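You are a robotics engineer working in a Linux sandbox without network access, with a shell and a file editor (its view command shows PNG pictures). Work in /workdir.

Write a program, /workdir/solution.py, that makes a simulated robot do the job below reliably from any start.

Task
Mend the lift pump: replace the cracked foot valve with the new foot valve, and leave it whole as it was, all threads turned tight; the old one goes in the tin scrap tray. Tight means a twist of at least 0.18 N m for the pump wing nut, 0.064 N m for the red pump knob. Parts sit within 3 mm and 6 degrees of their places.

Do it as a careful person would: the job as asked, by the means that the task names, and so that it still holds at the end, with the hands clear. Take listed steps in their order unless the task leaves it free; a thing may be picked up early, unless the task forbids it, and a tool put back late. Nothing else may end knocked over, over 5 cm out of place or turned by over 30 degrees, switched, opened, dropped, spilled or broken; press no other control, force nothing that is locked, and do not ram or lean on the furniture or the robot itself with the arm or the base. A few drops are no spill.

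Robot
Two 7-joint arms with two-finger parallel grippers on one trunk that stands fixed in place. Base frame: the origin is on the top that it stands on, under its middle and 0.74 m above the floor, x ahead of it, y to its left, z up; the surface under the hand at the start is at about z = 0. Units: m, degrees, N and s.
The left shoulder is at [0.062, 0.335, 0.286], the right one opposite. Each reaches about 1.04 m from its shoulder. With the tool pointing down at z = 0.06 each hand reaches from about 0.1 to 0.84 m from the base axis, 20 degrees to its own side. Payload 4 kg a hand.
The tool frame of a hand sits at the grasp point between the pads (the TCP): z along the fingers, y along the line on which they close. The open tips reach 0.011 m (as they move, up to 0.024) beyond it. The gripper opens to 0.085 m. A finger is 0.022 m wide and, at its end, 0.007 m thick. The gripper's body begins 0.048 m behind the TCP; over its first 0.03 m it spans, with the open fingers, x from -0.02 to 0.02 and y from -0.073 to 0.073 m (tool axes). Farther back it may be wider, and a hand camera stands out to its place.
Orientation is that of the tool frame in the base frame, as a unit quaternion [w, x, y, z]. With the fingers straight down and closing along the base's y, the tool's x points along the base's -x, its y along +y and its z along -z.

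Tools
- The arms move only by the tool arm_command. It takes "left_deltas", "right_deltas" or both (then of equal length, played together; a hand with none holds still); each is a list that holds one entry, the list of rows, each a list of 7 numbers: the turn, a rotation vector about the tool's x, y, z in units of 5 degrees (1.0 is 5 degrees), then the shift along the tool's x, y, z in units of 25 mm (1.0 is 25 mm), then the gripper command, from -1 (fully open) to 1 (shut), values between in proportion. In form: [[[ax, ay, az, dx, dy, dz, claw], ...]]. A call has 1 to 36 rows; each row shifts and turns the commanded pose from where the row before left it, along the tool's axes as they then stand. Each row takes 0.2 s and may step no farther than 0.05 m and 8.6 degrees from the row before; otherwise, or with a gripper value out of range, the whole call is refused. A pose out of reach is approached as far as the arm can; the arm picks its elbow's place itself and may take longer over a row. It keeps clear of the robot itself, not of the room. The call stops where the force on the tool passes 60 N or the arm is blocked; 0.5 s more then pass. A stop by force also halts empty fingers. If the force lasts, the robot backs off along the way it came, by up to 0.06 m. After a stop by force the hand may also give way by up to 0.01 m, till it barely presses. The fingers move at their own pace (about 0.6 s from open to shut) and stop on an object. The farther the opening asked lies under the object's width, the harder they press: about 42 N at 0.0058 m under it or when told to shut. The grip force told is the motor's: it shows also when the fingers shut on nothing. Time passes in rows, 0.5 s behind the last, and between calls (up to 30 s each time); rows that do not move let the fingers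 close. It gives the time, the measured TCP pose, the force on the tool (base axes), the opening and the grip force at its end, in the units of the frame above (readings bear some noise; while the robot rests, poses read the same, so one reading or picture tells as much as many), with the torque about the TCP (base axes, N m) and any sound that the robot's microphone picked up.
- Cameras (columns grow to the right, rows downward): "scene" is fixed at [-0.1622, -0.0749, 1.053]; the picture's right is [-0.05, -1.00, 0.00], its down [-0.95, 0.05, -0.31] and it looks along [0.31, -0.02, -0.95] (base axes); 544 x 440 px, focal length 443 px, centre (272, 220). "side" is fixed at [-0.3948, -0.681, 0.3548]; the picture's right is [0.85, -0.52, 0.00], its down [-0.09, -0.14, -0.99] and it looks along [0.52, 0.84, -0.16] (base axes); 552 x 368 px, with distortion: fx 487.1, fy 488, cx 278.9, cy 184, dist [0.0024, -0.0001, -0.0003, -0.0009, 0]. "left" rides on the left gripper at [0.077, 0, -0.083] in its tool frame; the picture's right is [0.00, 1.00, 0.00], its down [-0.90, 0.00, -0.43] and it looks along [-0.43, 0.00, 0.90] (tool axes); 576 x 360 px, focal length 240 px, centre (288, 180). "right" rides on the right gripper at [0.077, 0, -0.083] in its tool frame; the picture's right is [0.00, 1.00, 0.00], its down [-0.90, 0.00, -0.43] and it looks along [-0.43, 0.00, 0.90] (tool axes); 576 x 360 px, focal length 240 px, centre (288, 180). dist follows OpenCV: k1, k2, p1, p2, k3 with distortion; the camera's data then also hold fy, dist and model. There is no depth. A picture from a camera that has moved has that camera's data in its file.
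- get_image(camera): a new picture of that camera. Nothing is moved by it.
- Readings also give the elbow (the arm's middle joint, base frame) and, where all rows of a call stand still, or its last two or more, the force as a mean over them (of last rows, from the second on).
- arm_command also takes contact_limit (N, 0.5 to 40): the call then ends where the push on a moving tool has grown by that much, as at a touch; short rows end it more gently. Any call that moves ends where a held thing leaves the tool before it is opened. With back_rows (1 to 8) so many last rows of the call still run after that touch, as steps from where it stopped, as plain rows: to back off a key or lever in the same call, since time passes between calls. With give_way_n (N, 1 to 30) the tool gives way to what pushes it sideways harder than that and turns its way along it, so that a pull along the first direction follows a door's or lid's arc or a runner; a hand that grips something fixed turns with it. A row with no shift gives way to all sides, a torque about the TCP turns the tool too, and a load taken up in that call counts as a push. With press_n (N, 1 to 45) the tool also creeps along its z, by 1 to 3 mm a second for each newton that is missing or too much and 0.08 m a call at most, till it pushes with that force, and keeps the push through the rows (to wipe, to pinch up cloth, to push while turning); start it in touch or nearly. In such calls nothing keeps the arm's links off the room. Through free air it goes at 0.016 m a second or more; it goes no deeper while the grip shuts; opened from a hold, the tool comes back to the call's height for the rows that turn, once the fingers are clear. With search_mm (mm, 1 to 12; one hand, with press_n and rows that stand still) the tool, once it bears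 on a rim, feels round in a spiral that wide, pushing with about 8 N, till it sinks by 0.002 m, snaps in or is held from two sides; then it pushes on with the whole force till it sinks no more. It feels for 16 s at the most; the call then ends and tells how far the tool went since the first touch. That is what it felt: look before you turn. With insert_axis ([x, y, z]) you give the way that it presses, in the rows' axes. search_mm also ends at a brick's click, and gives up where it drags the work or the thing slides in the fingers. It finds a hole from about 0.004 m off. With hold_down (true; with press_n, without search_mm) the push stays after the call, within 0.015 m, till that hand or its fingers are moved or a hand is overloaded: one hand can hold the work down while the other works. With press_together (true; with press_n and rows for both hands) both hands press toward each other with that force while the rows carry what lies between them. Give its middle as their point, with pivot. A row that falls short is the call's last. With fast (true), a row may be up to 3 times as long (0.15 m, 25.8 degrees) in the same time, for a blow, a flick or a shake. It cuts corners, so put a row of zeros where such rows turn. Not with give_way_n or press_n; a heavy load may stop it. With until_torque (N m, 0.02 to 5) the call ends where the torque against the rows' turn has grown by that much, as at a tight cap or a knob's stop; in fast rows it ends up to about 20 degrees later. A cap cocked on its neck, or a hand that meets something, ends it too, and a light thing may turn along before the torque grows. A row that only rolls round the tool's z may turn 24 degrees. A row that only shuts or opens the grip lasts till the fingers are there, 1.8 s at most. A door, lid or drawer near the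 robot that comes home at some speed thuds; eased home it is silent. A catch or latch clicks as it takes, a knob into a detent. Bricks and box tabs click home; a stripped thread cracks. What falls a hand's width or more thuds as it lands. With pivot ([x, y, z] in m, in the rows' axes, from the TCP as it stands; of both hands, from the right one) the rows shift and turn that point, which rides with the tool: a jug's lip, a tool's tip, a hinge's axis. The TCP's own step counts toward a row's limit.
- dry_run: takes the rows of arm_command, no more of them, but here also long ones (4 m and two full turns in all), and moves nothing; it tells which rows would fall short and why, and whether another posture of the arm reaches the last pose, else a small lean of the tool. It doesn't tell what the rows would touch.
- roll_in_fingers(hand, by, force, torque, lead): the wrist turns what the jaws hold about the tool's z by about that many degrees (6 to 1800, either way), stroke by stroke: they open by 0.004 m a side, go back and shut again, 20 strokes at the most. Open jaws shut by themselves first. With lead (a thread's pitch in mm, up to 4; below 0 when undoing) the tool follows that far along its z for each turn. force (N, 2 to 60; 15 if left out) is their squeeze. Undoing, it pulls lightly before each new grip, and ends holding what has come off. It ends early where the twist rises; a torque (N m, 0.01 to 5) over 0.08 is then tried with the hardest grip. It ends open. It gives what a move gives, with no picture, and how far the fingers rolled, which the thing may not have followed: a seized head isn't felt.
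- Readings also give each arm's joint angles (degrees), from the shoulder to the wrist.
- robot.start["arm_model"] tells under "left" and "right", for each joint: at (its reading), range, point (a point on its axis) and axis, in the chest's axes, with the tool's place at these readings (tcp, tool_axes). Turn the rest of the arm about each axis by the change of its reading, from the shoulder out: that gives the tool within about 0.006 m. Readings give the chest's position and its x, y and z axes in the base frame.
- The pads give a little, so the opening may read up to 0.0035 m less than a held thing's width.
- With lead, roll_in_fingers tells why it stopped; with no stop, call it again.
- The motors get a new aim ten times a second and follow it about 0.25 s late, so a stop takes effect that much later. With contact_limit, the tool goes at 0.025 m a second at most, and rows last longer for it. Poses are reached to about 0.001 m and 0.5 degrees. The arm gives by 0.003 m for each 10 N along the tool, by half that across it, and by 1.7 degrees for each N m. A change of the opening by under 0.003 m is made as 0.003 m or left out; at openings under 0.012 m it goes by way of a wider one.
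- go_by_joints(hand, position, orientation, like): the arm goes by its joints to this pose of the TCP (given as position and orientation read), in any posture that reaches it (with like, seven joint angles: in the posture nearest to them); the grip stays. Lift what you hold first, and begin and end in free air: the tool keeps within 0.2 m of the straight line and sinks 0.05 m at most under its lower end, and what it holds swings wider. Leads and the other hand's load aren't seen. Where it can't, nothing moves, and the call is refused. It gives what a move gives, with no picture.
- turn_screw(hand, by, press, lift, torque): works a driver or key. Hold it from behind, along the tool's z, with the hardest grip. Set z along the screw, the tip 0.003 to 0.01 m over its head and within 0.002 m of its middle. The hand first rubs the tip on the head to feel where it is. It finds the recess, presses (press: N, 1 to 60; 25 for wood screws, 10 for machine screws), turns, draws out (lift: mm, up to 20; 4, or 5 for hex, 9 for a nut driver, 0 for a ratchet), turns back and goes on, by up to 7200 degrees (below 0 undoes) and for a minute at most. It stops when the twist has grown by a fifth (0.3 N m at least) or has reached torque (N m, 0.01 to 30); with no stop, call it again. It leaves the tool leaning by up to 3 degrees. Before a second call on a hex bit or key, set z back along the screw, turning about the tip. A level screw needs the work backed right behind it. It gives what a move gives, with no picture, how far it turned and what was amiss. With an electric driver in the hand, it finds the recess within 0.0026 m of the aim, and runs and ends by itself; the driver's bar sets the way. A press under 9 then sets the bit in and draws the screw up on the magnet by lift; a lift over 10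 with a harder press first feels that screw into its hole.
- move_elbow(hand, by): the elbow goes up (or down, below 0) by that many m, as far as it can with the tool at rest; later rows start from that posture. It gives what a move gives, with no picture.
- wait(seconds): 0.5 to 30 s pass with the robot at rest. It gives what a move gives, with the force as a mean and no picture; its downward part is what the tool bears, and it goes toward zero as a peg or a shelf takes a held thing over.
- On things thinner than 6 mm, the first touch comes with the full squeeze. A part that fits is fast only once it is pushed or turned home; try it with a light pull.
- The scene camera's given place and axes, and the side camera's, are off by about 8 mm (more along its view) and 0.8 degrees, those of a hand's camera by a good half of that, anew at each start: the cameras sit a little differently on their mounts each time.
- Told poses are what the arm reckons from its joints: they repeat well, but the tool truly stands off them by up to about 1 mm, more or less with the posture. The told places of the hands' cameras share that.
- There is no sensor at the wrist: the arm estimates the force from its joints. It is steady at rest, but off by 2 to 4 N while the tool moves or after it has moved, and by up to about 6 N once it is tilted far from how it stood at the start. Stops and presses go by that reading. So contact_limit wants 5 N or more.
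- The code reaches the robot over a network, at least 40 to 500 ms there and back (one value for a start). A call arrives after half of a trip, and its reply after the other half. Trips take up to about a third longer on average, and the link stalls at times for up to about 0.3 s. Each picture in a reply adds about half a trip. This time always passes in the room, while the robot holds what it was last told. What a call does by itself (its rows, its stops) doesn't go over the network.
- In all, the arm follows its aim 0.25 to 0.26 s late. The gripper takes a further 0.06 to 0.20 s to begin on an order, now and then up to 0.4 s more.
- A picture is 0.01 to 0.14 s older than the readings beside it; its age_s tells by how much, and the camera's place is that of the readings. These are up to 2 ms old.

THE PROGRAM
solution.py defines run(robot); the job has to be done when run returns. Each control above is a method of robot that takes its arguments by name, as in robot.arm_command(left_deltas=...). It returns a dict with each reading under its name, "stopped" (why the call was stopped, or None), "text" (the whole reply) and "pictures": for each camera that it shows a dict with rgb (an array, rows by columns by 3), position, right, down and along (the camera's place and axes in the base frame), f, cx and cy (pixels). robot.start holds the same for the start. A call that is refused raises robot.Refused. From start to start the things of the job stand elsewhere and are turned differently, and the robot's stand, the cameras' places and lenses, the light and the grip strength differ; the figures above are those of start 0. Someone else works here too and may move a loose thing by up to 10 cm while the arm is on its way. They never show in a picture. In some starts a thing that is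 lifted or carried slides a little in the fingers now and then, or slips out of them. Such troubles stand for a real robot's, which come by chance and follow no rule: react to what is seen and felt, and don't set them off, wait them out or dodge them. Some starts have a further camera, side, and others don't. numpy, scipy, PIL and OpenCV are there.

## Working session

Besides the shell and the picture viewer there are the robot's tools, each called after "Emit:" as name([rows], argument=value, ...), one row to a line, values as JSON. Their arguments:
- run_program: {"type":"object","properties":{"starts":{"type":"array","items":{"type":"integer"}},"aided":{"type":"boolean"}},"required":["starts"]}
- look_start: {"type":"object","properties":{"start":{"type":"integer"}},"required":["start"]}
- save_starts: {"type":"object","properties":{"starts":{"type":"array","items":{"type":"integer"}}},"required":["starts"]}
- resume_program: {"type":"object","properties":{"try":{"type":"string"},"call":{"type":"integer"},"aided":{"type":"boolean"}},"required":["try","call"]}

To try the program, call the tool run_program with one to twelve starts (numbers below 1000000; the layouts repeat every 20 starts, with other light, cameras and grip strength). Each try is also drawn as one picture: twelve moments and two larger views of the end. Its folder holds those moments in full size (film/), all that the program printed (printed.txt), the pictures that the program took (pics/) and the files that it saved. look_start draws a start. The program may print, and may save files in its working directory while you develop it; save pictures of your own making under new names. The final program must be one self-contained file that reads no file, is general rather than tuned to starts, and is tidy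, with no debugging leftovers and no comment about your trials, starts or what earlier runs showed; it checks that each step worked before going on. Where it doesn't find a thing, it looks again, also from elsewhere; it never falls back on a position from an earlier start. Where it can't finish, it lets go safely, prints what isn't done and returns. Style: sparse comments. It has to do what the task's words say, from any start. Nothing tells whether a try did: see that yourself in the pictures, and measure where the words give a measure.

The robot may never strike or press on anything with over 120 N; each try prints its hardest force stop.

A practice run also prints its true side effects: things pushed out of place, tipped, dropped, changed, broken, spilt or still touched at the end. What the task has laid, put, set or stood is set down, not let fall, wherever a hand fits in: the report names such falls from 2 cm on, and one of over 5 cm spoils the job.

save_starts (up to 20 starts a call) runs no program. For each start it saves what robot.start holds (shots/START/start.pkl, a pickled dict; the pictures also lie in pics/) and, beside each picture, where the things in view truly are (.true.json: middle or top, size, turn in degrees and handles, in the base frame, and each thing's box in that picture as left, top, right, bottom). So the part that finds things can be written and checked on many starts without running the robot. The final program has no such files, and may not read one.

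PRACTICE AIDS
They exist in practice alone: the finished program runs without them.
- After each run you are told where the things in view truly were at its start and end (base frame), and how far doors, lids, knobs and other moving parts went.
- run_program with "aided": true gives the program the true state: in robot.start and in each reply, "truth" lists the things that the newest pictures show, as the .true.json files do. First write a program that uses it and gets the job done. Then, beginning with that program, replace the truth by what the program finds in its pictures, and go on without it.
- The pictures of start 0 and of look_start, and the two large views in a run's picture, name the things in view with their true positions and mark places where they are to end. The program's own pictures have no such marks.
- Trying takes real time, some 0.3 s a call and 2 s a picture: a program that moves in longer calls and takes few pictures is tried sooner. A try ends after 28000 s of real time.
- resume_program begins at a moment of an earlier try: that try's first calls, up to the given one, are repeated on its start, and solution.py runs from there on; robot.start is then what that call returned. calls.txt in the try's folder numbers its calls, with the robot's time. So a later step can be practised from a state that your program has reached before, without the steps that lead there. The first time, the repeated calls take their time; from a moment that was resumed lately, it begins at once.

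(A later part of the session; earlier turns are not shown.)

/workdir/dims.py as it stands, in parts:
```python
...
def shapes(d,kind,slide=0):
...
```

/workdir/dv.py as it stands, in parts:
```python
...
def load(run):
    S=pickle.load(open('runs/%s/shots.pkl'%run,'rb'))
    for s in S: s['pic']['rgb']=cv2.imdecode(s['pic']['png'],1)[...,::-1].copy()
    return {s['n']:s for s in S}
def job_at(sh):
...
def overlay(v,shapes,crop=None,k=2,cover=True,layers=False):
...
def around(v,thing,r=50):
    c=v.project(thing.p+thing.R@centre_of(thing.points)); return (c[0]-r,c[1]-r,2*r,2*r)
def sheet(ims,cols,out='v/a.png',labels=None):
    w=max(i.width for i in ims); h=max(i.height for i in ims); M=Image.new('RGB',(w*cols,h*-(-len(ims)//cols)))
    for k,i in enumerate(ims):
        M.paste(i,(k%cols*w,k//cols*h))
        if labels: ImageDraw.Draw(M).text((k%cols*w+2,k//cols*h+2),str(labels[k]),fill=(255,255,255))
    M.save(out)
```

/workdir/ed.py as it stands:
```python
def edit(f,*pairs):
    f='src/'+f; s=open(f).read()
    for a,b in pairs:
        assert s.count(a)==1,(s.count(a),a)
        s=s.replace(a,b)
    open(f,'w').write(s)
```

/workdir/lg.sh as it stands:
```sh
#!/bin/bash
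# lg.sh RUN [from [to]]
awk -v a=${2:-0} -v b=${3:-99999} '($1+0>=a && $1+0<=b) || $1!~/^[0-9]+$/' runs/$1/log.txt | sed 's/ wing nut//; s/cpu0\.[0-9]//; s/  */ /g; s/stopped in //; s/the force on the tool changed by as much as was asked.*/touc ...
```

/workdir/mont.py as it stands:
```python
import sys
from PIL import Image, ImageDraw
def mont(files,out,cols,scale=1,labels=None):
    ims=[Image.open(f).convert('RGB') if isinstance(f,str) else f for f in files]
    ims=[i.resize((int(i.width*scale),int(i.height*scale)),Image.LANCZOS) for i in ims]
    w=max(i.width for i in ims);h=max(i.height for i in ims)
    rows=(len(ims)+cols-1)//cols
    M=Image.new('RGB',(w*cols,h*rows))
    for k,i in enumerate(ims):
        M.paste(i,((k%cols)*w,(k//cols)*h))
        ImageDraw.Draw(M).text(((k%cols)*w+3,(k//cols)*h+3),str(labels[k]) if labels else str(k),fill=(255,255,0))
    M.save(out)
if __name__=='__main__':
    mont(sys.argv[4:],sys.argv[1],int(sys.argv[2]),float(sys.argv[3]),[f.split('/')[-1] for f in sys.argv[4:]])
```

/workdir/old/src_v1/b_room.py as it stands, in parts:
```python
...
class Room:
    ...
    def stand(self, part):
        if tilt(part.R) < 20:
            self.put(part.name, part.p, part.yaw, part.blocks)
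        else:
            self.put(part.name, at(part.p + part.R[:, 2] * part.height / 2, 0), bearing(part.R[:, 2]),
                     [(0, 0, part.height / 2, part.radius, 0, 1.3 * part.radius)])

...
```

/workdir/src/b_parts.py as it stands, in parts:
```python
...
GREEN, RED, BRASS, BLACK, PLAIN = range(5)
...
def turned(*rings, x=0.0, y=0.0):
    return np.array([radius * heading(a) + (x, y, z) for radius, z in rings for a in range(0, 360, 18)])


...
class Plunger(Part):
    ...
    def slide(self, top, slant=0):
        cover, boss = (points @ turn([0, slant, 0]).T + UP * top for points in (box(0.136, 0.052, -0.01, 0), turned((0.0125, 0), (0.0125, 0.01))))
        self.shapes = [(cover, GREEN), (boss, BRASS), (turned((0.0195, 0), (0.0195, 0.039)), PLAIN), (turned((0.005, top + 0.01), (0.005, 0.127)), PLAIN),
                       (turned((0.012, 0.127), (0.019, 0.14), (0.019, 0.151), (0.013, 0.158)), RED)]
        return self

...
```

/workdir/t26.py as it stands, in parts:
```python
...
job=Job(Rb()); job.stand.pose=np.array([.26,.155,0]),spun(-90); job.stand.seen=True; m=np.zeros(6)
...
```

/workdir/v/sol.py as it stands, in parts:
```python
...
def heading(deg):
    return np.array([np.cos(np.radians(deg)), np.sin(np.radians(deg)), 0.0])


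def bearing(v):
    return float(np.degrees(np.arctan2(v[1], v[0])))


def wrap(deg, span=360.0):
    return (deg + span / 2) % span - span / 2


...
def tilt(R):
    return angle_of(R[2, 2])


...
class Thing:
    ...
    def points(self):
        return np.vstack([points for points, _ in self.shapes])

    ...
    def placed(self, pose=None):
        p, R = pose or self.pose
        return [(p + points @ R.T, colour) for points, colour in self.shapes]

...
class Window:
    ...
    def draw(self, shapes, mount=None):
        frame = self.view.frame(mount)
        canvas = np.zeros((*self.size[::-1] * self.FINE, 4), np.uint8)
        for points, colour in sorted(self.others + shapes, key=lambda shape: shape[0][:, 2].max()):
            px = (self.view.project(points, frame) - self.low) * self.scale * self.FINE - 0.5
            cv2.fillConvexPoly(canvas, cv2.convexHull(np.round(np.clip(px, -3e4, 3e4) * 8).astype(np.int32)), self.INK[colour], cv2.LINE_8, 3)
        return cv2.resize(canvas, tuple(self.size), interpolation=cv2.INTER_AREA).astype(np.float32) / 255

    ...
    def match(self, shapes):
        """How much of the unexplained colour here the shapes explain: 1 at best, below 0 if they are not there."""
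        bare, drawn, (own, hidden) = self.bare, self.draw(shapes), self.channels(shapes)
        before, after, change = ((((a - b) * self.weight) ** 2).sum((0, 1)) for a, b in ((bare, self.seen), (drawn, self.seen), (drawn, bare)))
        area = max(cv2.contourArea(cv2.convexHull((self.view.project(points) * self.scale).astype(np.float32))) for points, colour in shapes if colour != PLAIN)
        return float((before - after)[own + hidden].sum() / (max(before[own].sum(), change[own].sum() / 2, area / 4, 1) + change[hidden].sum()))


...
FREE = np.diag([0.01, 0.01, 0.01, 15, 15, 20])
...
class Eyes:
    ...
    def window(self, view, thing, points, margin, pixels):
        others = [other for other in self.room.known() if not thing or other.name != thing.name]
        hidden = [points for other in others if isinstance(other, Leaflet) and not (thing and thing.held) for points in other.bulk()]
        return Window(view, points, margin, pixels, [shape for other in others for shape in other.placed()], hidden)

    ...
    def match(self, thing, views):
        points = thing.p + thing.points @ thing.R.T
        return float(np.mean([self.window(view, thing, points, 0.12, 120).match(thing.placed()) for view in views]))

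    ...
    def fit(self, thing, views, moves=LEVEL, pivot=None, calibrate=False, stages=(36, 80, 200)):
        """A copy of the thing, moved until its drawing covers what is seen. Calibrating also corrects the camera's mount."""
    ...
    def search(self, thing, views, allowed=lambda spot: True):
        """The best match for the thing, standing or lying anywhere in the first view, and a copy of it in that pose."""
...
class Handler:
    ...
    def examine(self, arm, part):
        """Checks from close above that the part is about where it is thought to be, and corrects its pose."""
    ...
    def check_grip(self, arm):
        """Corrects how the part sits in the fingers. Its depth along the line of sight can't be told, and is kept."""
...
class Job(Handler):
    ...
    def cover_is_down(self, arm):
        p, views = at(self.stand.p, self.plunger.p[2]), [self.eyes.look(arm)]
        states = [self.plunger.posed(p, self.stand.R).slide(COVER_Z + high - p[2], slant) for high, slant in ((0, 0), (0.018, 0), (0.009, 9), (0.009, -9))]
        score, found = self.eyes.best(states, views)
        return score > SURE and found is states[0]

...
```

View /workdir/runs/048_start0/film.png

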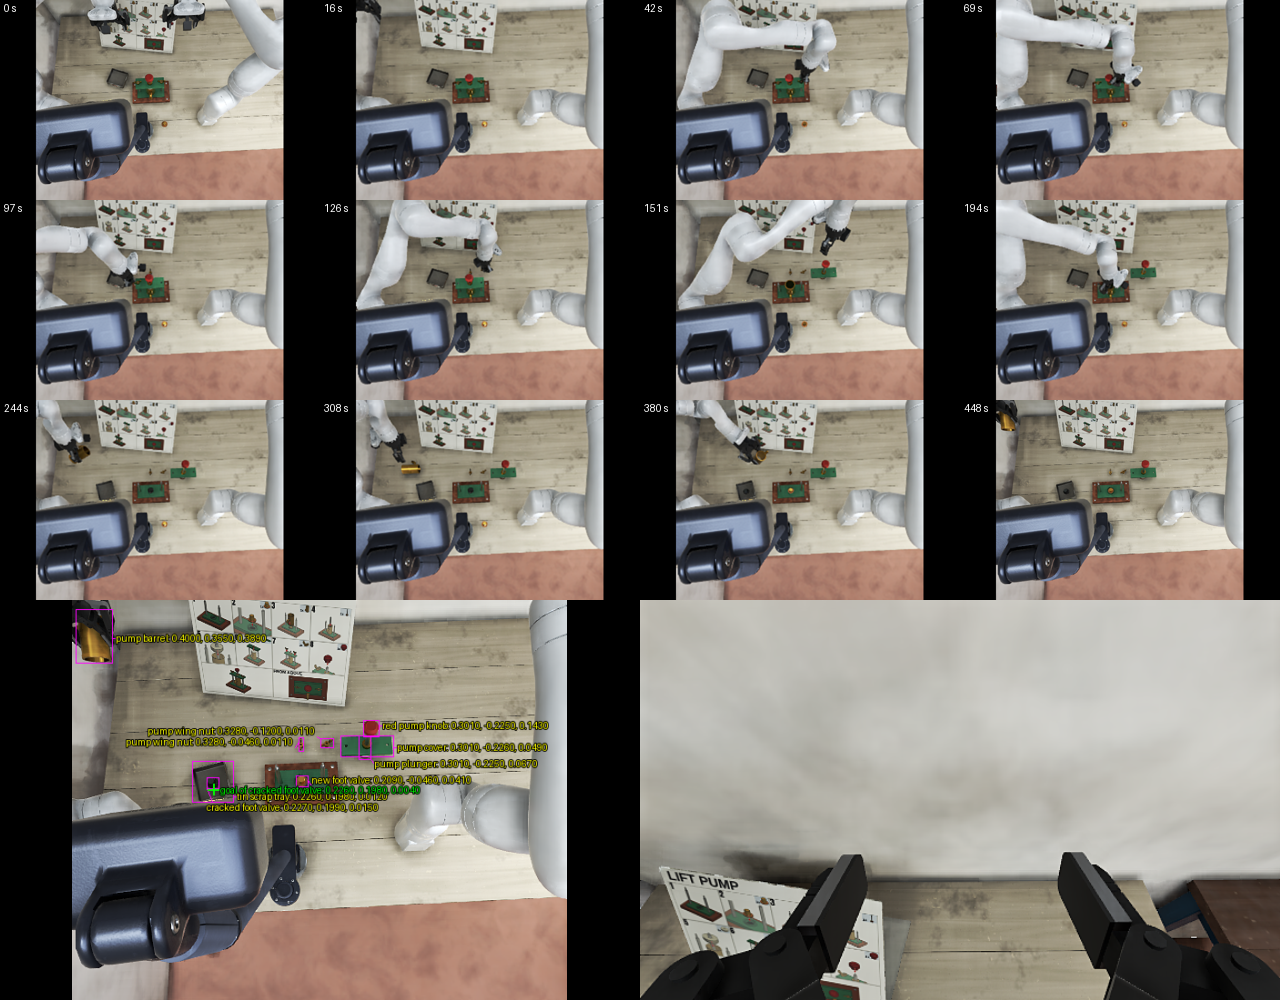

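```bash
cd /workdir && for s in 7 8; do n=$(grep "TOPPLED plunger" runs/048_start$s/log.txt | cut -d' ' -f1); W=120 ./lg.sh 048_start$s $n $((n+32)) | grep -v "hunt\|pull" | sed 's/ plunger//; s/| .*//' | tr '\n' ';' | cut -c1-1300; echo; echo $n; done; cat dv.py | head -40; python3 - <<'E'
import pickle,cv2,numpy as np,sys,mock
ims=[]
for s in (7,8):
    sh=pickle.load(open('runs/048_start%d/shots.pkl'%s,'rb'))
    q=[q for q in sh if q['tag'].startswith('study plunger')][:3]
    ims.append(np.hstack([cv2.imdecode(x['pic']['png'],1)[:300,30:540] for x in q])); print([x['n'] for x in q]); print([ (o['name'],o['centre'],o['yaw'],o['tilt']) for o in q[0]['truth'] if 'centre' in o and any(k in o['name'] for k in('plunger','cover','knob'))])
cv2.imwrite('v/a.png',np.vstack(ims))
E
```

```text
185 308s sound: heard: thud;185 308s TOPPLED [362. 74. 155.] 4 10;188 312s recover ;191 316s match 0.55 of 7;191 316s match -1.74 of 1;200 328s match 0.38 of 7;200 328s match 0.39 of 7;200 328s match 0.40 of 3;200 328s match 0.40 of 1;200 328s match 0.40 of 3;200 328s study 0.0 [361.8 74.3 154.8] y174 t0 ERR [ 46.8 67.1 193.8] dy18.8 (true y155 t84) ;203 338s match -1.63 of 1;206 343s match -1.61 of 1;209 347s match -1.60 of 1;212 350s match 0.00 of 1;215 356s match -1.58 of 1;

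185
273 475s sound: heard: thud;273 475s TOPPLED [264. 124. 170.] 6 10;276 480s recover ;279 482s match 0.47 of 7;279 482s match -1.61 of 1;288 496s match 0.43 of 7;288 496s match 0.42 of 7;288 496s match 0.43 of 3;288 496s match 0.44 of 1;288 496s match 0.44 of 3;288 496s study 0.0 [264.2 124.2 169.7] y-90 t0 ERR [-121.7 53.1 210.7] dy51.2 (true y-141 t90) ;291 507s match -1.52 of 1;294 512s match -1.68 of 1;297 518s match -1.73 of 1;300 524s match 0.00 of 1;303 530s match -1.68 of 1;

273
"""helpers for dev shots"""
import numpy as np, cv2, pickle, types, sys
from PIL import Image, ImageDraw
from mont import mont
exec(''.join(open('src/%s.py'%n).read() for n in ('a_base','b_parts','c_eyes','d_room','e_job')))
class Rb:
    Refused=Exception
    start={s+k:v for s in('left','right') for k,v in(('_orientation',[1,0,0,0]),('_position',[0,0,0]),('_wrist_force',[0,0,0]),('_finger_gap',0),('_joint angles',[0]*7),('_elbow',[0,0,0]))}; start['stopped']=None
    def get_image(s,camera): return dict(pictures={camera:s.pic})
def load(run):
    S=pickle.load(open('runs/%s/shots.pkl'%run,'rb'))
    for s in S: s['pic']['rgb']=cv2.imdecode(s['pic']['png'],1)[...,::-1].copy()
    return {s['n']:s for s in S}
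def job_at(sh):
    rb=Rb(); job=Job(rb); S=pickle.loads(sh['state'])
    for t,d in zip(job.room.things,S['things']):
        keep=t.shapes; t.__dict__.update(d)
        if not isinstance(t,Plunger): t.shapes=keep
    for a,d in zip(job.arms,S['arms']): a.__dict__.update(d,load=next((t for t in job.room.things if t.name==d['load']),None))
    by={a.side:a for a in job.arms}; job.eyes.mounts.update(S['mounts']); job.worker,job.active=by.get(S['worker']),by.get(S['active'])
    rb.pic=sh['pic']; v=job.eyes.look(by.get(sh['side'])); v.rgb=sh['pic']['rgb']
    return job,v
def overlay(v,shapes,crop=None,k=2,cover=True,layers=False):
    src=v.rgb
    if layers:
        c=v.colours; src=np.clip((c[...,0:1]*(0,200,0)+c[...,1:2]*(220,0,0)+c[...,2:3]*(230,200,0)+c[...,3:4]*(120,120,255)+v.glare[...,None]*(90,90,90)),0,255).astype(np.uint8)
    im=cv2.resize(src,None,fx=k,fy=k,interpolation=cv2.INTER_CUBIC)
    for pts,c in list(shapes)+([(p,5) for p in v.cover] if cover else []):
        h=cv2.convexHull(np.round(np.clip(v.project(pts)*k-.5,-3e4,3e4)*8).astype(np.int32))
        cv2.polylines(im,[h],True,[(255,255,0),(0,255,255),(0,0,255),(255,0,255),(255,255,255),(255,0,0)][c],1,cv2.LINE_AA,3)
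    if crop is not None: x,y,w,h=[int(c*k) for c in crop]; im=im[max(y,0):max(y,0)+h,max(x,0):max(x,0)+w]
    return Image.fromarray(im)
def around(v,thing,r=50):
    c=v.project(thing.p+thing.R@centre_of(thing.points)); return (c[0]-r,c[1]-r,2*r,2*r)
def sheet(ims,cols,out='v/a.png',labels=None):
    w=max(i.width for i in ims); h=max(i.height for i in ims); M=Image.new('RGB',(w*cols,h*-(-len(ims)//cols)))
    for k,i in enumerate(ims):
        M.paste(i,(k%cols*w,k//cols*h))
        if labels: ImageDraw.Draw(M).text((k%cols*w+2,k//cols*h+2),str(labels[k]),fill=(255,255,255))
    M.save(out)
[194, 197, 200]
[('pump plunger', [0.315, 0.007, 0.028], -51.0, 84), ('pump cover', [0.318, 0.017, 0.028], 155.0, 85), ('red pump knob', [0.289, -0.064, 0.036], -51.0, 84)]
[282, 285, 288]
[('pump plunger', [0.386, 0.071, 0.026], -139.0, 90), ('pump cover', [0.377, 0.082, 0.027], -141.0, 90), ('red pump knob', [0.436, 0.014, 0.027], -139.0, 90)]
```

View /workdir/v/a.png

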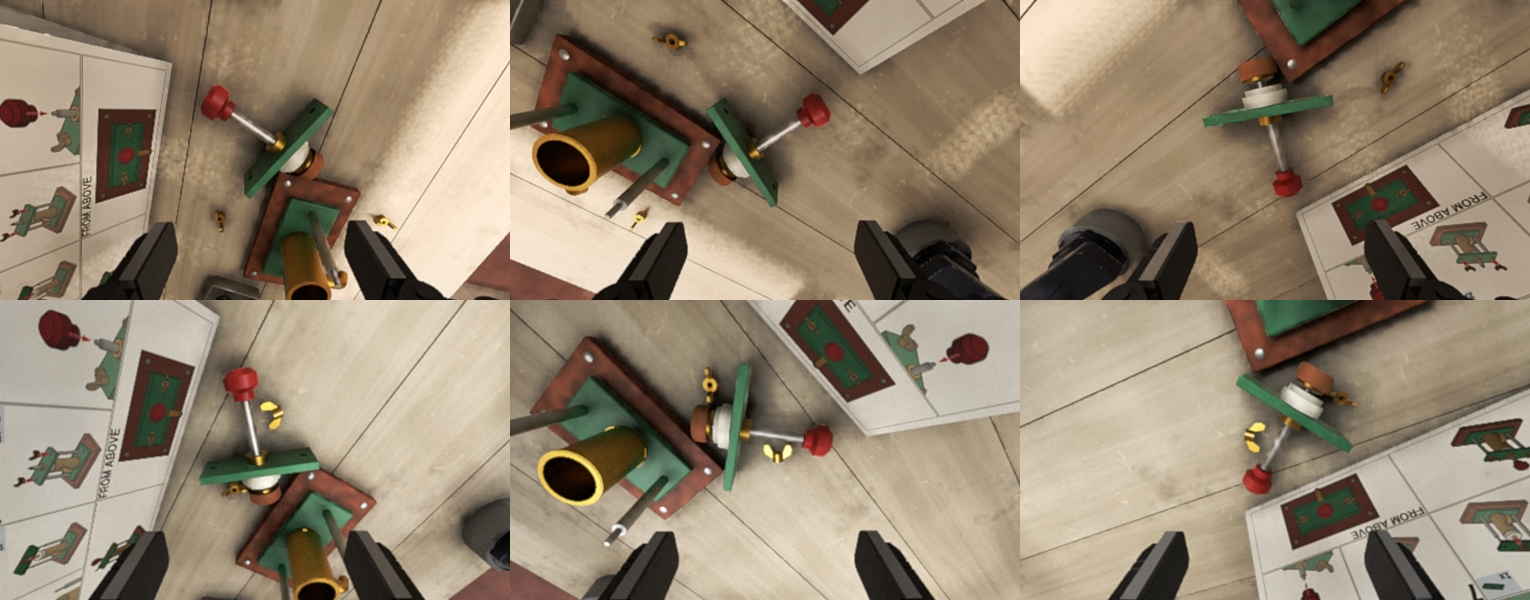

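```bash
cd /workdir && export OMP_NUM_THREADS=1 OPENBLAS_NUM_THREADS=1 && cat > t48.py <<'E'
from dv import *
ims=[]
for run,ns in (('048_start7',(194,197,200)),('048_start8',(282,285,288))):
    S=load(run); vs=[]
    for n in ns: job,v=job_at(S[n]); vs.append(v)
    sc,f=job.eyes.search(job.plunger,vs); f=job.eyes.fit(f,vs,FREE); print(sc,job.eyes.match(f,vs),f.p,tilt(f.R))
    for v in vs:
        w=job.eyes.window(v,f,f.p+f.points@f.R.T,.12,120); d=w.draw(f.placed())
        print(np.round([(((a-b)*w.weight)**2).sum((0,1)) for a,b in((w.bare,w.seen),(d,w.seen),(d,w.bare))]).tolist())
    for v in vs[:2]:
        for layers in (0,1): ims.append(overlay(v,f.placed()+job.stand.placed()[:2],around(v,f,90),2,False,layers))
sheet(ims,4)
E
python3 t48.py
```

```text
0.3842358907063802 0.44892191886901855 [0.34149943 0.0632991  0.03145531] 92.27458642490761
[[825.0, 639.0, 201.0, 534.0], [273.0, 434.0, 166.0, 534.0], [1035.0, 550.0, 44.0, 0.0]]
[[722.0, 635.0, 167.0, 1005.0], [217.0, 356.0, 126.0, 1005.0], [974.0, 433.0, 49.0, 0.0]]
[[581.0, 600.0, 122.0, 190.0], [446.0, 354.0, 73.0, 190.0], [1053.0, 311.0, 50.0, 0.0]]
0.43045390844345094 0.49290602405865985 [0.34571261 0.12091636 0.03046813] 91.97656466114995
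[[869.0, 638.0, 361.0, 320.0], [266.0, 246.0, 348.0, 320.0], [1081.0, 510.0, 36.0, 0.0]]
[[551.0, 579.0, 299.0, 203.0], [82.0, 333.0, 200.0, 203.0], [589.0, 352.0, 100.0, 0.0]]
[[679.0, 650.0, 329.0, 97.0], [339.0, 395.0, 311.0, 97.0], [1070.0, 362.0, 31.0, 0.0]]
```

View /workdir/v/a.png

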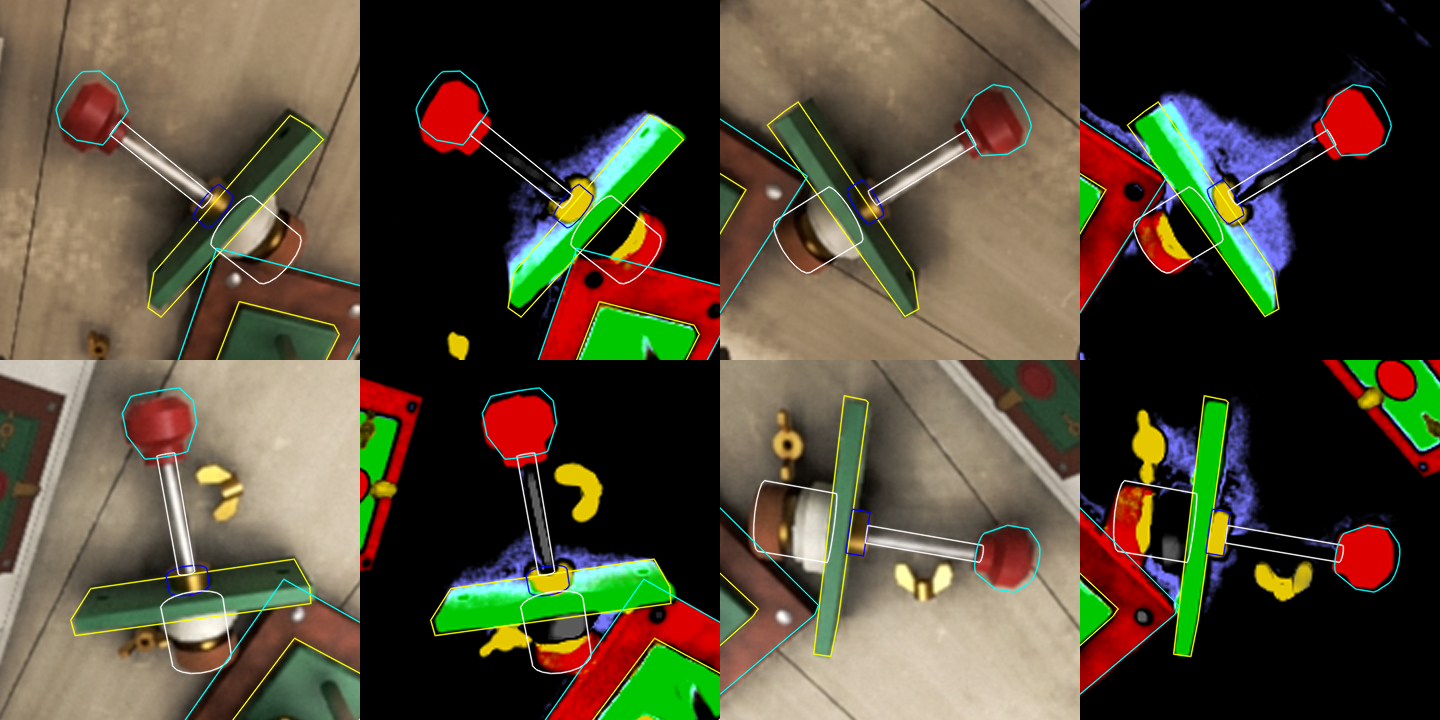

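```bash
cd /workdir && export OMP_NUM_THREADS=1 OPENBLAS_NUM_THREADS=1 && cat > t49.py <<'E'
"""replays plunger examine / check_grip / cover_is_down on recorded shots"""
from dv import *
import glob
out={}
def one(run):
    S=load(run); res=[]
    for n,sh in S.items():
        if sh['tag'] not in('examine plunger','check_grip plunger','cover_is_down plunger'): continue
        job,v=job_at(sh); P=job.plunger; arm=job.active
        top=P.shapes[0][0][:,2].max(); P.slide(top)
        if tilt(P.R)>10: continue
        sc=[]; ob=job.eyes.best
        def best(t,vs):
            r=ob(t,vs); sc.append(r[0]); return r
        job.eyes.best=best
        T={o['name']:o for o in sh['truth'] if 'centre' in o}
        if sh['tag'].startswith('cover'):
            r=job.cover_is_down(arm); res.append(('cover',sc[-1],float(r),0,0)); continue
        (job.examine(arm,P) if sh['tag'].startswith('ex') else job.check_grip(arm))
        if 'pump plunger' not in T or 'pump cover' not in T: continue
        e=(P.p+P.R@(0,0,.067)-T['pump plunger']['centre'])*1000
        res.append((sh['tag'][:5],sc[-1],np.hypot(*e[:2]),abs(e[2]),abs(wrap(P.yaw-T['pump cover']['yaw'],180))))
    return res
from multiprocessing import Pool
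with Pool(2) as P: R=sum(P.map(one,[r[5:] for r in sorted(glob.glob('runs/04[78]_*'))],1),[])
for k in('exami','check','cover'):
    a=np.array([r[1:] for r in R if r[0]==k]); print(k,len(a),'mean',a.mean(0).round(2),'min score %.2f'%a[:,0].min(),'max',a.max(0)[1:].round(1))
E
python3 t49.py; python3 - <<'E'
from ed import edit
edit('b_parts.py',("""        self.shapes = [(cover, GREEN), (boss, BRASS), (turned((0.0195, 0), (0.0195, 0.039)), PLAIN), (turned((0.005, top + 0.01), (0.005, 0.127)), PLAIN),
                       (turned((0.012, 0.127), (0.019, 0.14), (0.019, 0.151), (0.013, 0.158)), RED)]
""","""        piston = [(turned((0.0195, low), (0.0195, high)), colour) for low, high, colour in ((0, 0.014, RED), (0.014, 0.02, BRASS), (0.02, 0.039, PLAIN))]
        self.shapes = [(cover, GREEN), (boss, BRASS), *piston, (turned((0.005, top + 0.01), (0.005, 0.127)), PLAIN),
                       (turned((0.012, 0.127), (0.019, 0.14), (0.019, 0.151), (0.013, 0.158)), RED)]
"""))
E
python3 t49.py; sed -i 's/^    sc,f=job.eyes.search/    job.plunger.slide(.049); sc,f=job.eyes.search/' t48.py; python3 t48.py
```

```text
exami 46 mean [0.81 3.01 1.72 2.74] min score -1.54 max [49.6 41.  85.1]
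check 20 mean [0.9  1.08 0.77 0.37] min score 0.77 max [2.1 2.2 0.9]
cover 5 mean [0.91 1.   0.   0.  ] min score 0.88 max [1. 0. 0.]
exami 46 mean [0.81 3.01 1.72 2.74] min score -1.55 max [49.6 41.  85.1]
check 20 mean [0.9  1.08 0.77 0.37] min score 0.77 max [2.1 2.3 0.9]
cover 5 mean [0.91 1.   0.   0.  ] min score 0.88 max [1. 0. 0.]
0.45106506546338404 0.49150047699610394 [0.34111981 0.06449954 0.02558379] 89.80617327753863
[[839.0, 648.0, 204.0, 543.0], [312.0, 306.0, 129.0, 543.0], [1111.0, 569.0, 99.0, 0.0]]
[[731.0, 642.0, 169.0, 1017.0], [261.0, 273.0, 100.0, 1017.0], [1056.0, 577.0, 105.0, 0.0]]
[[577.0, 598.0, 122.0, 189.0], [508.0, 250.0, 116.0, 189.0], [899.0, 523.0, 141.0, 0.0]]
0.49379079739252724 0.5461282332738241 [0.34392897 0.1200504  0.02797414] 89.90885332933927
[[879.0, 641.0, 366.0, 323.0], [303.0, 170.0, 327.0, 323.0], [1146.0, 634.0, 79.0, 0.0]]
[[551.0, 581.0, 299.0, 204.0], [140.0, 271.0, 160.0, 204.0], [675.0, 529.0, 173.0, 0.0]]
[[650.0, 624.0, 315.0, 93.0], [335.0, 216.0, 303.0, 93.0], [926.0, 610.0, 129.0, 0.0]]
```

```bash
cd /workdir && for s in 4 6; do n=$(grep "TOPPLED barrel" runs/048_start$s/log.txt | cut -d' ' -f1); W=135 ./lg.sh 048_start$s $n $((n+$([ $s = 4 ] && echo 175 || echo 75))) | grep -v "hunt\|pull\|match\|recover\|take_off\|fetch\|seat\|cracked\|tray\|new valve" | sed 's/ barrel//; s/| . g/g/; s/F\[.*//' ; done; python3 - <<'E'
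import pickle,cv2,numpy as np,sys,mock
ims=[]
for s in (4,6):
    sh=pickle.load(open('runs/048_start%d/shots.pkl'%s,'rb'))
    q=[q for q in sh if q['tag'].startswith('examine barrel')][1:7 if s==4 else 3]
    ims+=[cv2.putText(cv2.imdecode(x['pic']['png'],1)[:330,96:480].copy(),str(x['n']),(5,20),0,.6,(0,255,255),2) for x in q]
cv2.imwrite('v/a.png',np.vstack([np.hstack(ims[:4]),np.hstack(ims[4:8])]))
E
```

```text
94 165s TOPPLED [352. -26. 170.] 6 17
109 182s study 1.0 [328. -61. 25.9] y-104 t91 ERR [0.5 0.4 0.5] dy88.6 (true y-13 t90) g83.6 
112 191s examine 1.0 [327.9 -61.7 25.9] y-104 t91 ERR [-0.2 -0.4 0.5] dy89.2 (true y-13 t90) g75.6 
114 195s stop: row 2 (right): touch
114 195s grip RAISED Retry the fingers missed the
129 212s study 1.0 [328.1 -61. 26.6] y-105 t91 ERR [0.4 0.4 0.5] dy88.7 (true y-14 t90) g85.1 
132 222s examine 1.0 [328.5 -60.6 26.6] y-105 t91 ERR [0.5 0.8 0.5] dy89.0 (true y-14 t90) g75.2 
134 226s stop: row 2 (right): touch
134 226s grip RAISED Retry the fingers missed the
149 244s study 1.0 [328.2 -60.9 26.1] y-105 t91 ERR [0.5 0.5 0.3] dy89.0 (true y-14 t90) g85.1 
153 253s examine 1.0 [327. -62.7 26.1] y-105 t91 ERR [-0.6 -1.2 0.3] dy88.9 (true y-14 t90) g75.2 
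155 259s stop: row 3 (right): touch
155 259s grip RAISED Retry the fingers missed the
161 266s MOVED? red pump knob [0.394, 0.02, 0.027] 169.0 89 [0.402, 0.018, 0.027] 165.0 89
170 276s study 1.0 [329.9 -59.8 26.1] y-103 t92 ERR [ 1.1 -0.5 -0.2] dy90.0 (true y-13 t90) g85.1 
173 284s examine 1.0 [331. -59.2 26.1] y-102 t92 ERR [ 1.5 -0.1 -0.2] dy-89.1 (true y-13 t90) g75.2 
175 288s stop: row 2 (right): touch
175 288s grip RAISED Retry the fingers missed the
181 295s MOVED? red pump knob [0.402, 0.018, 0.027] 165.0 89 [0.408, 0.015, 0.027] 162.0 89
190 305s study 1.0 [333.1 -59.9 25.9] y-101 t91 ERR [ 1.1 -0.1 0.4] dy-89.6 (true y-11 t90) g85.1 
193 316s examine 1.0 [332.9 -60.4 25.9] y-100 t91 ERR [ 0.4 -0.8 0.4] dy-89.1 (true y-11 t90) g75.2 
196 321s grip [332.9 -60.4 25.9] y-100 t91 ERR [ 0.4 -0.8 0.4] dy-89.1 (true y-11 t90) g48.8 
198 323s stop: row 4 (right): the held thing left the tool
204 330s MOVED? pump [0.321, -0.012, 0.025] -11.0 90 [0.325, -0.017, 0.019] -180.0 90
213 341s study 1.0 [344.5 -62.6 24.6] y-109 t88 ERR [ 1.4 -0.3 0.9] dy71.4 (true y-180 t90) g85.1 
216 351s examine 1.0 [344.9 -62.8 24.6] y-108 t88 ERR [ 1.1 -0.7 0.9] dy72.2 (true y-180 t90) g75.2 
219 356s grip [344.9 -62.8 24.6] y-108 t88 ERR [ 1.1 -0.7 0.9] dy72.2 (true y-180 t90) g50.3 
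222 359s check_grip [345. -61.7 157.6] y-109 t96 ERR [1.3 3.3 2.8] dy59.2 (true y-168 t89) g48.8 
228 368s check_grip [ 356.1 -295.1 56.1] y-121 t21 ERR [ 0.7 -0.8 2.5] dy8.6 (true y-130 t1) g48.8 
230 372s stop: row 1 (right): touch
230 372s lower 0.0025 [ 357.5 -287.2 7.2] y-124 t12 ERR [ 0.3 -2. -43.1] dy6.5 (true y-130 t1) g48.8 
233 375s release [ 357.5 -287.2 0. ] y-124 t0 ERR [ -8.7 -4.4 -52. ] dy6.5 (true y-130 t1) g75.6 
247 392s study 1.0 [ 369.3 -277.5 -0. ] y-139 t0 ERR [ 0.5 0.2 -0. ] dy-0.1 (true y-139 t0) g85.1 
247 392s stand_up [ 369.3 -277.5 -0. ] y-139 t0 ERR [ 0.5 0.2 -0. ] dy-0.1 (true y-139 t0) g85.1 
247 392s == step 5 scrap
260 415s stop: row 1 (right): touch
167 270s TOPPLED [321. 44. 49.] 4 12
173 278s MOVED? pump [0.367, 0.031, 0.045] -108.0 0 [0.285, 0.032, 0.041] -75.0 34
182 289s study 1.0 [322.6 48.9 12.9] y-77 t35 ERR [ 0.4 -0.5 -1.2] dy-2.1 (true y-75 t34) g84.7 
185 299s examine 1.0 [323.3 49.2 12.9] y-77 t35 ERR [ 1.1 -0.3 -1.2] dy-1.8 (true y-75 t34) g74.7 
188 306s grip RAISED Retry the fingers missed the
203 326s study 1.0 [321.8 48.4 13.1] y-78 t34 ERR [ 0. 0.1 -0.5] dy-2.8 (true y-75 t33) g85.1 
206 335s examine 1.0 [320.4 49.2 13.1] y-76 t34 ERR [-0.9 -0.2 -0.5] dy-1.1 (true y-75 t33) g75.1 
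209 342s grip [320.4 49.2 13.1] y-76 t34 ERR [-0.9 -0.2 -0.5] dy-1.1 (true y-75 t33) g50.0 
212 344s check_grip [320.6 49.7 102.8] y-77 t33 ERR [ 0.4 -1.2 -0.4] dy-2.8 (true y-74 t34) g50.0 
218 358s check_grip [421.3 114.2 50.1] y34 t0 ERR [ 2.3 -0. 1. ] dy1.1 (true y33 t1) g50.0 
220 361s stop: row 1 (right): touch
220 361s lower 0.0008 [420.5 115.1 0.8] y35 t0 ERR [ 1.9 1.1 -48.3] dy1.7 (true y33 t1) g50.0 
222 364s release [420.5 115.1 0. ] y35 t0 ERR [ 1.6 1. -49. ] dy1.7 (true y33 t1) g75.5 
236 381s study 1.0 [418.8 116.1 -0. ] y34 t0 ERR [-0.2 -0. -0. ] dy0.3 (true y34 t0) g85.1 
236 381s stand_up [418.8 116.1 -0. ] y34 t0 ERR [-0.2 -0. -0. ] dy0.3 (true y34 t0) g85.1 
```

View /workdir/v/a.png

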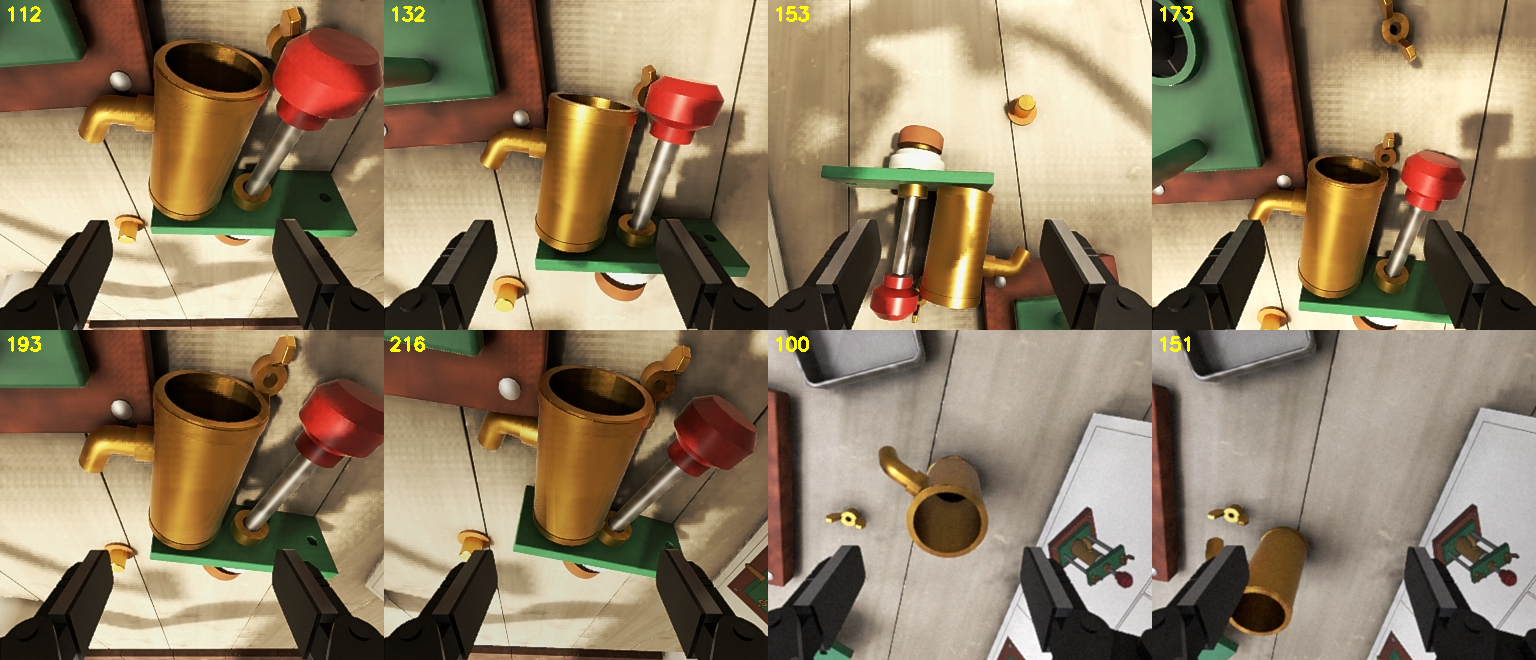

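```bash
cd /workdir && export OMP_NUM_THREADS=1 OPENBLAS_NUM_THREADS=1 && cat > t50.py <<'E'
import sys,pickle,numpy as np,mock,glob
S=mock.S
for run in sorted(glob.glob('runs/%s_*'%sys.argv[1])):
    sh=pickle.load(open(run+'/shots.pkl','rb')); calls=[l.split() for l in open(run+'/calls.txt')]
    for k,q in enumerate(sh):
        if q['R'] is not None and S.tilt(q['R']@S.DOWN)>37 and q['tag'].startswith('check'):
            out=[]
            for x in sh[k-1:k+2]:
                St=pickle.loads(x['state']); a=next(a for a in St['arms'] if a['side']==St['active'])
                w=a['p']-S.WRIST*a['R'][:,2]-a['shoulder']; e=np.array(a['elbow'])-a['shoulder']
                out.append('az%.0f w%.0f side%+.2f y%.2f'%(a['sign']*S.bearing(a['p']-a['shoulder']),a['sign']*S.bearing(w),a['sign']*e@S.heading(S.bearing(w)+90),-a['sign']*a['elbow'][1]))
            print(run[5:],q['n'],q['side'][0],'lean%.0f'%S.tilt(q['R']@S.DOWN),' | '.join(out),[c[0] for c in calls if c[3]=='move_elbow' and abs(int(c[0])-q['n'])<12])
E
python3 t50.py '04[78]'
```

```text
047_start13 128 r lean54 az5 w-4 side-0.12 y0.46 | az-8 w-55 side-0.04 y0.60 | az-6 w-6 side-0.00 y0.34 ['127']
047_start3 128 l lean65 az47 w39 side-0.01 y0.12 | az56 w89 side+0.08 y-0.02 | az55 w55 side-0.01 y0.19 []
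048_start10 127 r lean65 az42 w43 side-0.02 y0.23 | az55 w22 side-0.03 y0.24 | az56 w57 side-0.00 y0.33 ['126']
048_start12 201 r lean59 az29 w11 side+0.02 y0.28 | az26 w-26 side-0.10 y0.56 | az29 w28 side+0.00 y0.34 ['200', '206']
048_start4 228 r lean65 az48 w60 side-0.07 y0.15 | az6 w-46 side-0.09 y0.63 | az9 w9 side+0.00 y0.34 ['227', '233']
048_start6 218 r lean45 az57 w55 side-0.08 y0.18 | az52 w74 side+0.07 y-0.02 | az52 w52 side+0.02 y0.12 ['217']
048_start6 369 r lean65 az55 w52 side+0.03 y0.03 | az42 w-13 side-0.12 y0.53 | az45 w46 side-0.00 y0.33 ['368']
048_start8 226 r lean59 az37 w39 side-0.03 y0.18 | az35 w-2 side-0.04 y0.38 | az37 w37 side+0.01 y0.26 ['225']
048_start9 230 r lean64 az32 w35 side-0.05 y0.25 | az31 w-27 side-0.15 y0.61 | az32 w32 side+0.00 y0.34 ['229', '235']
```

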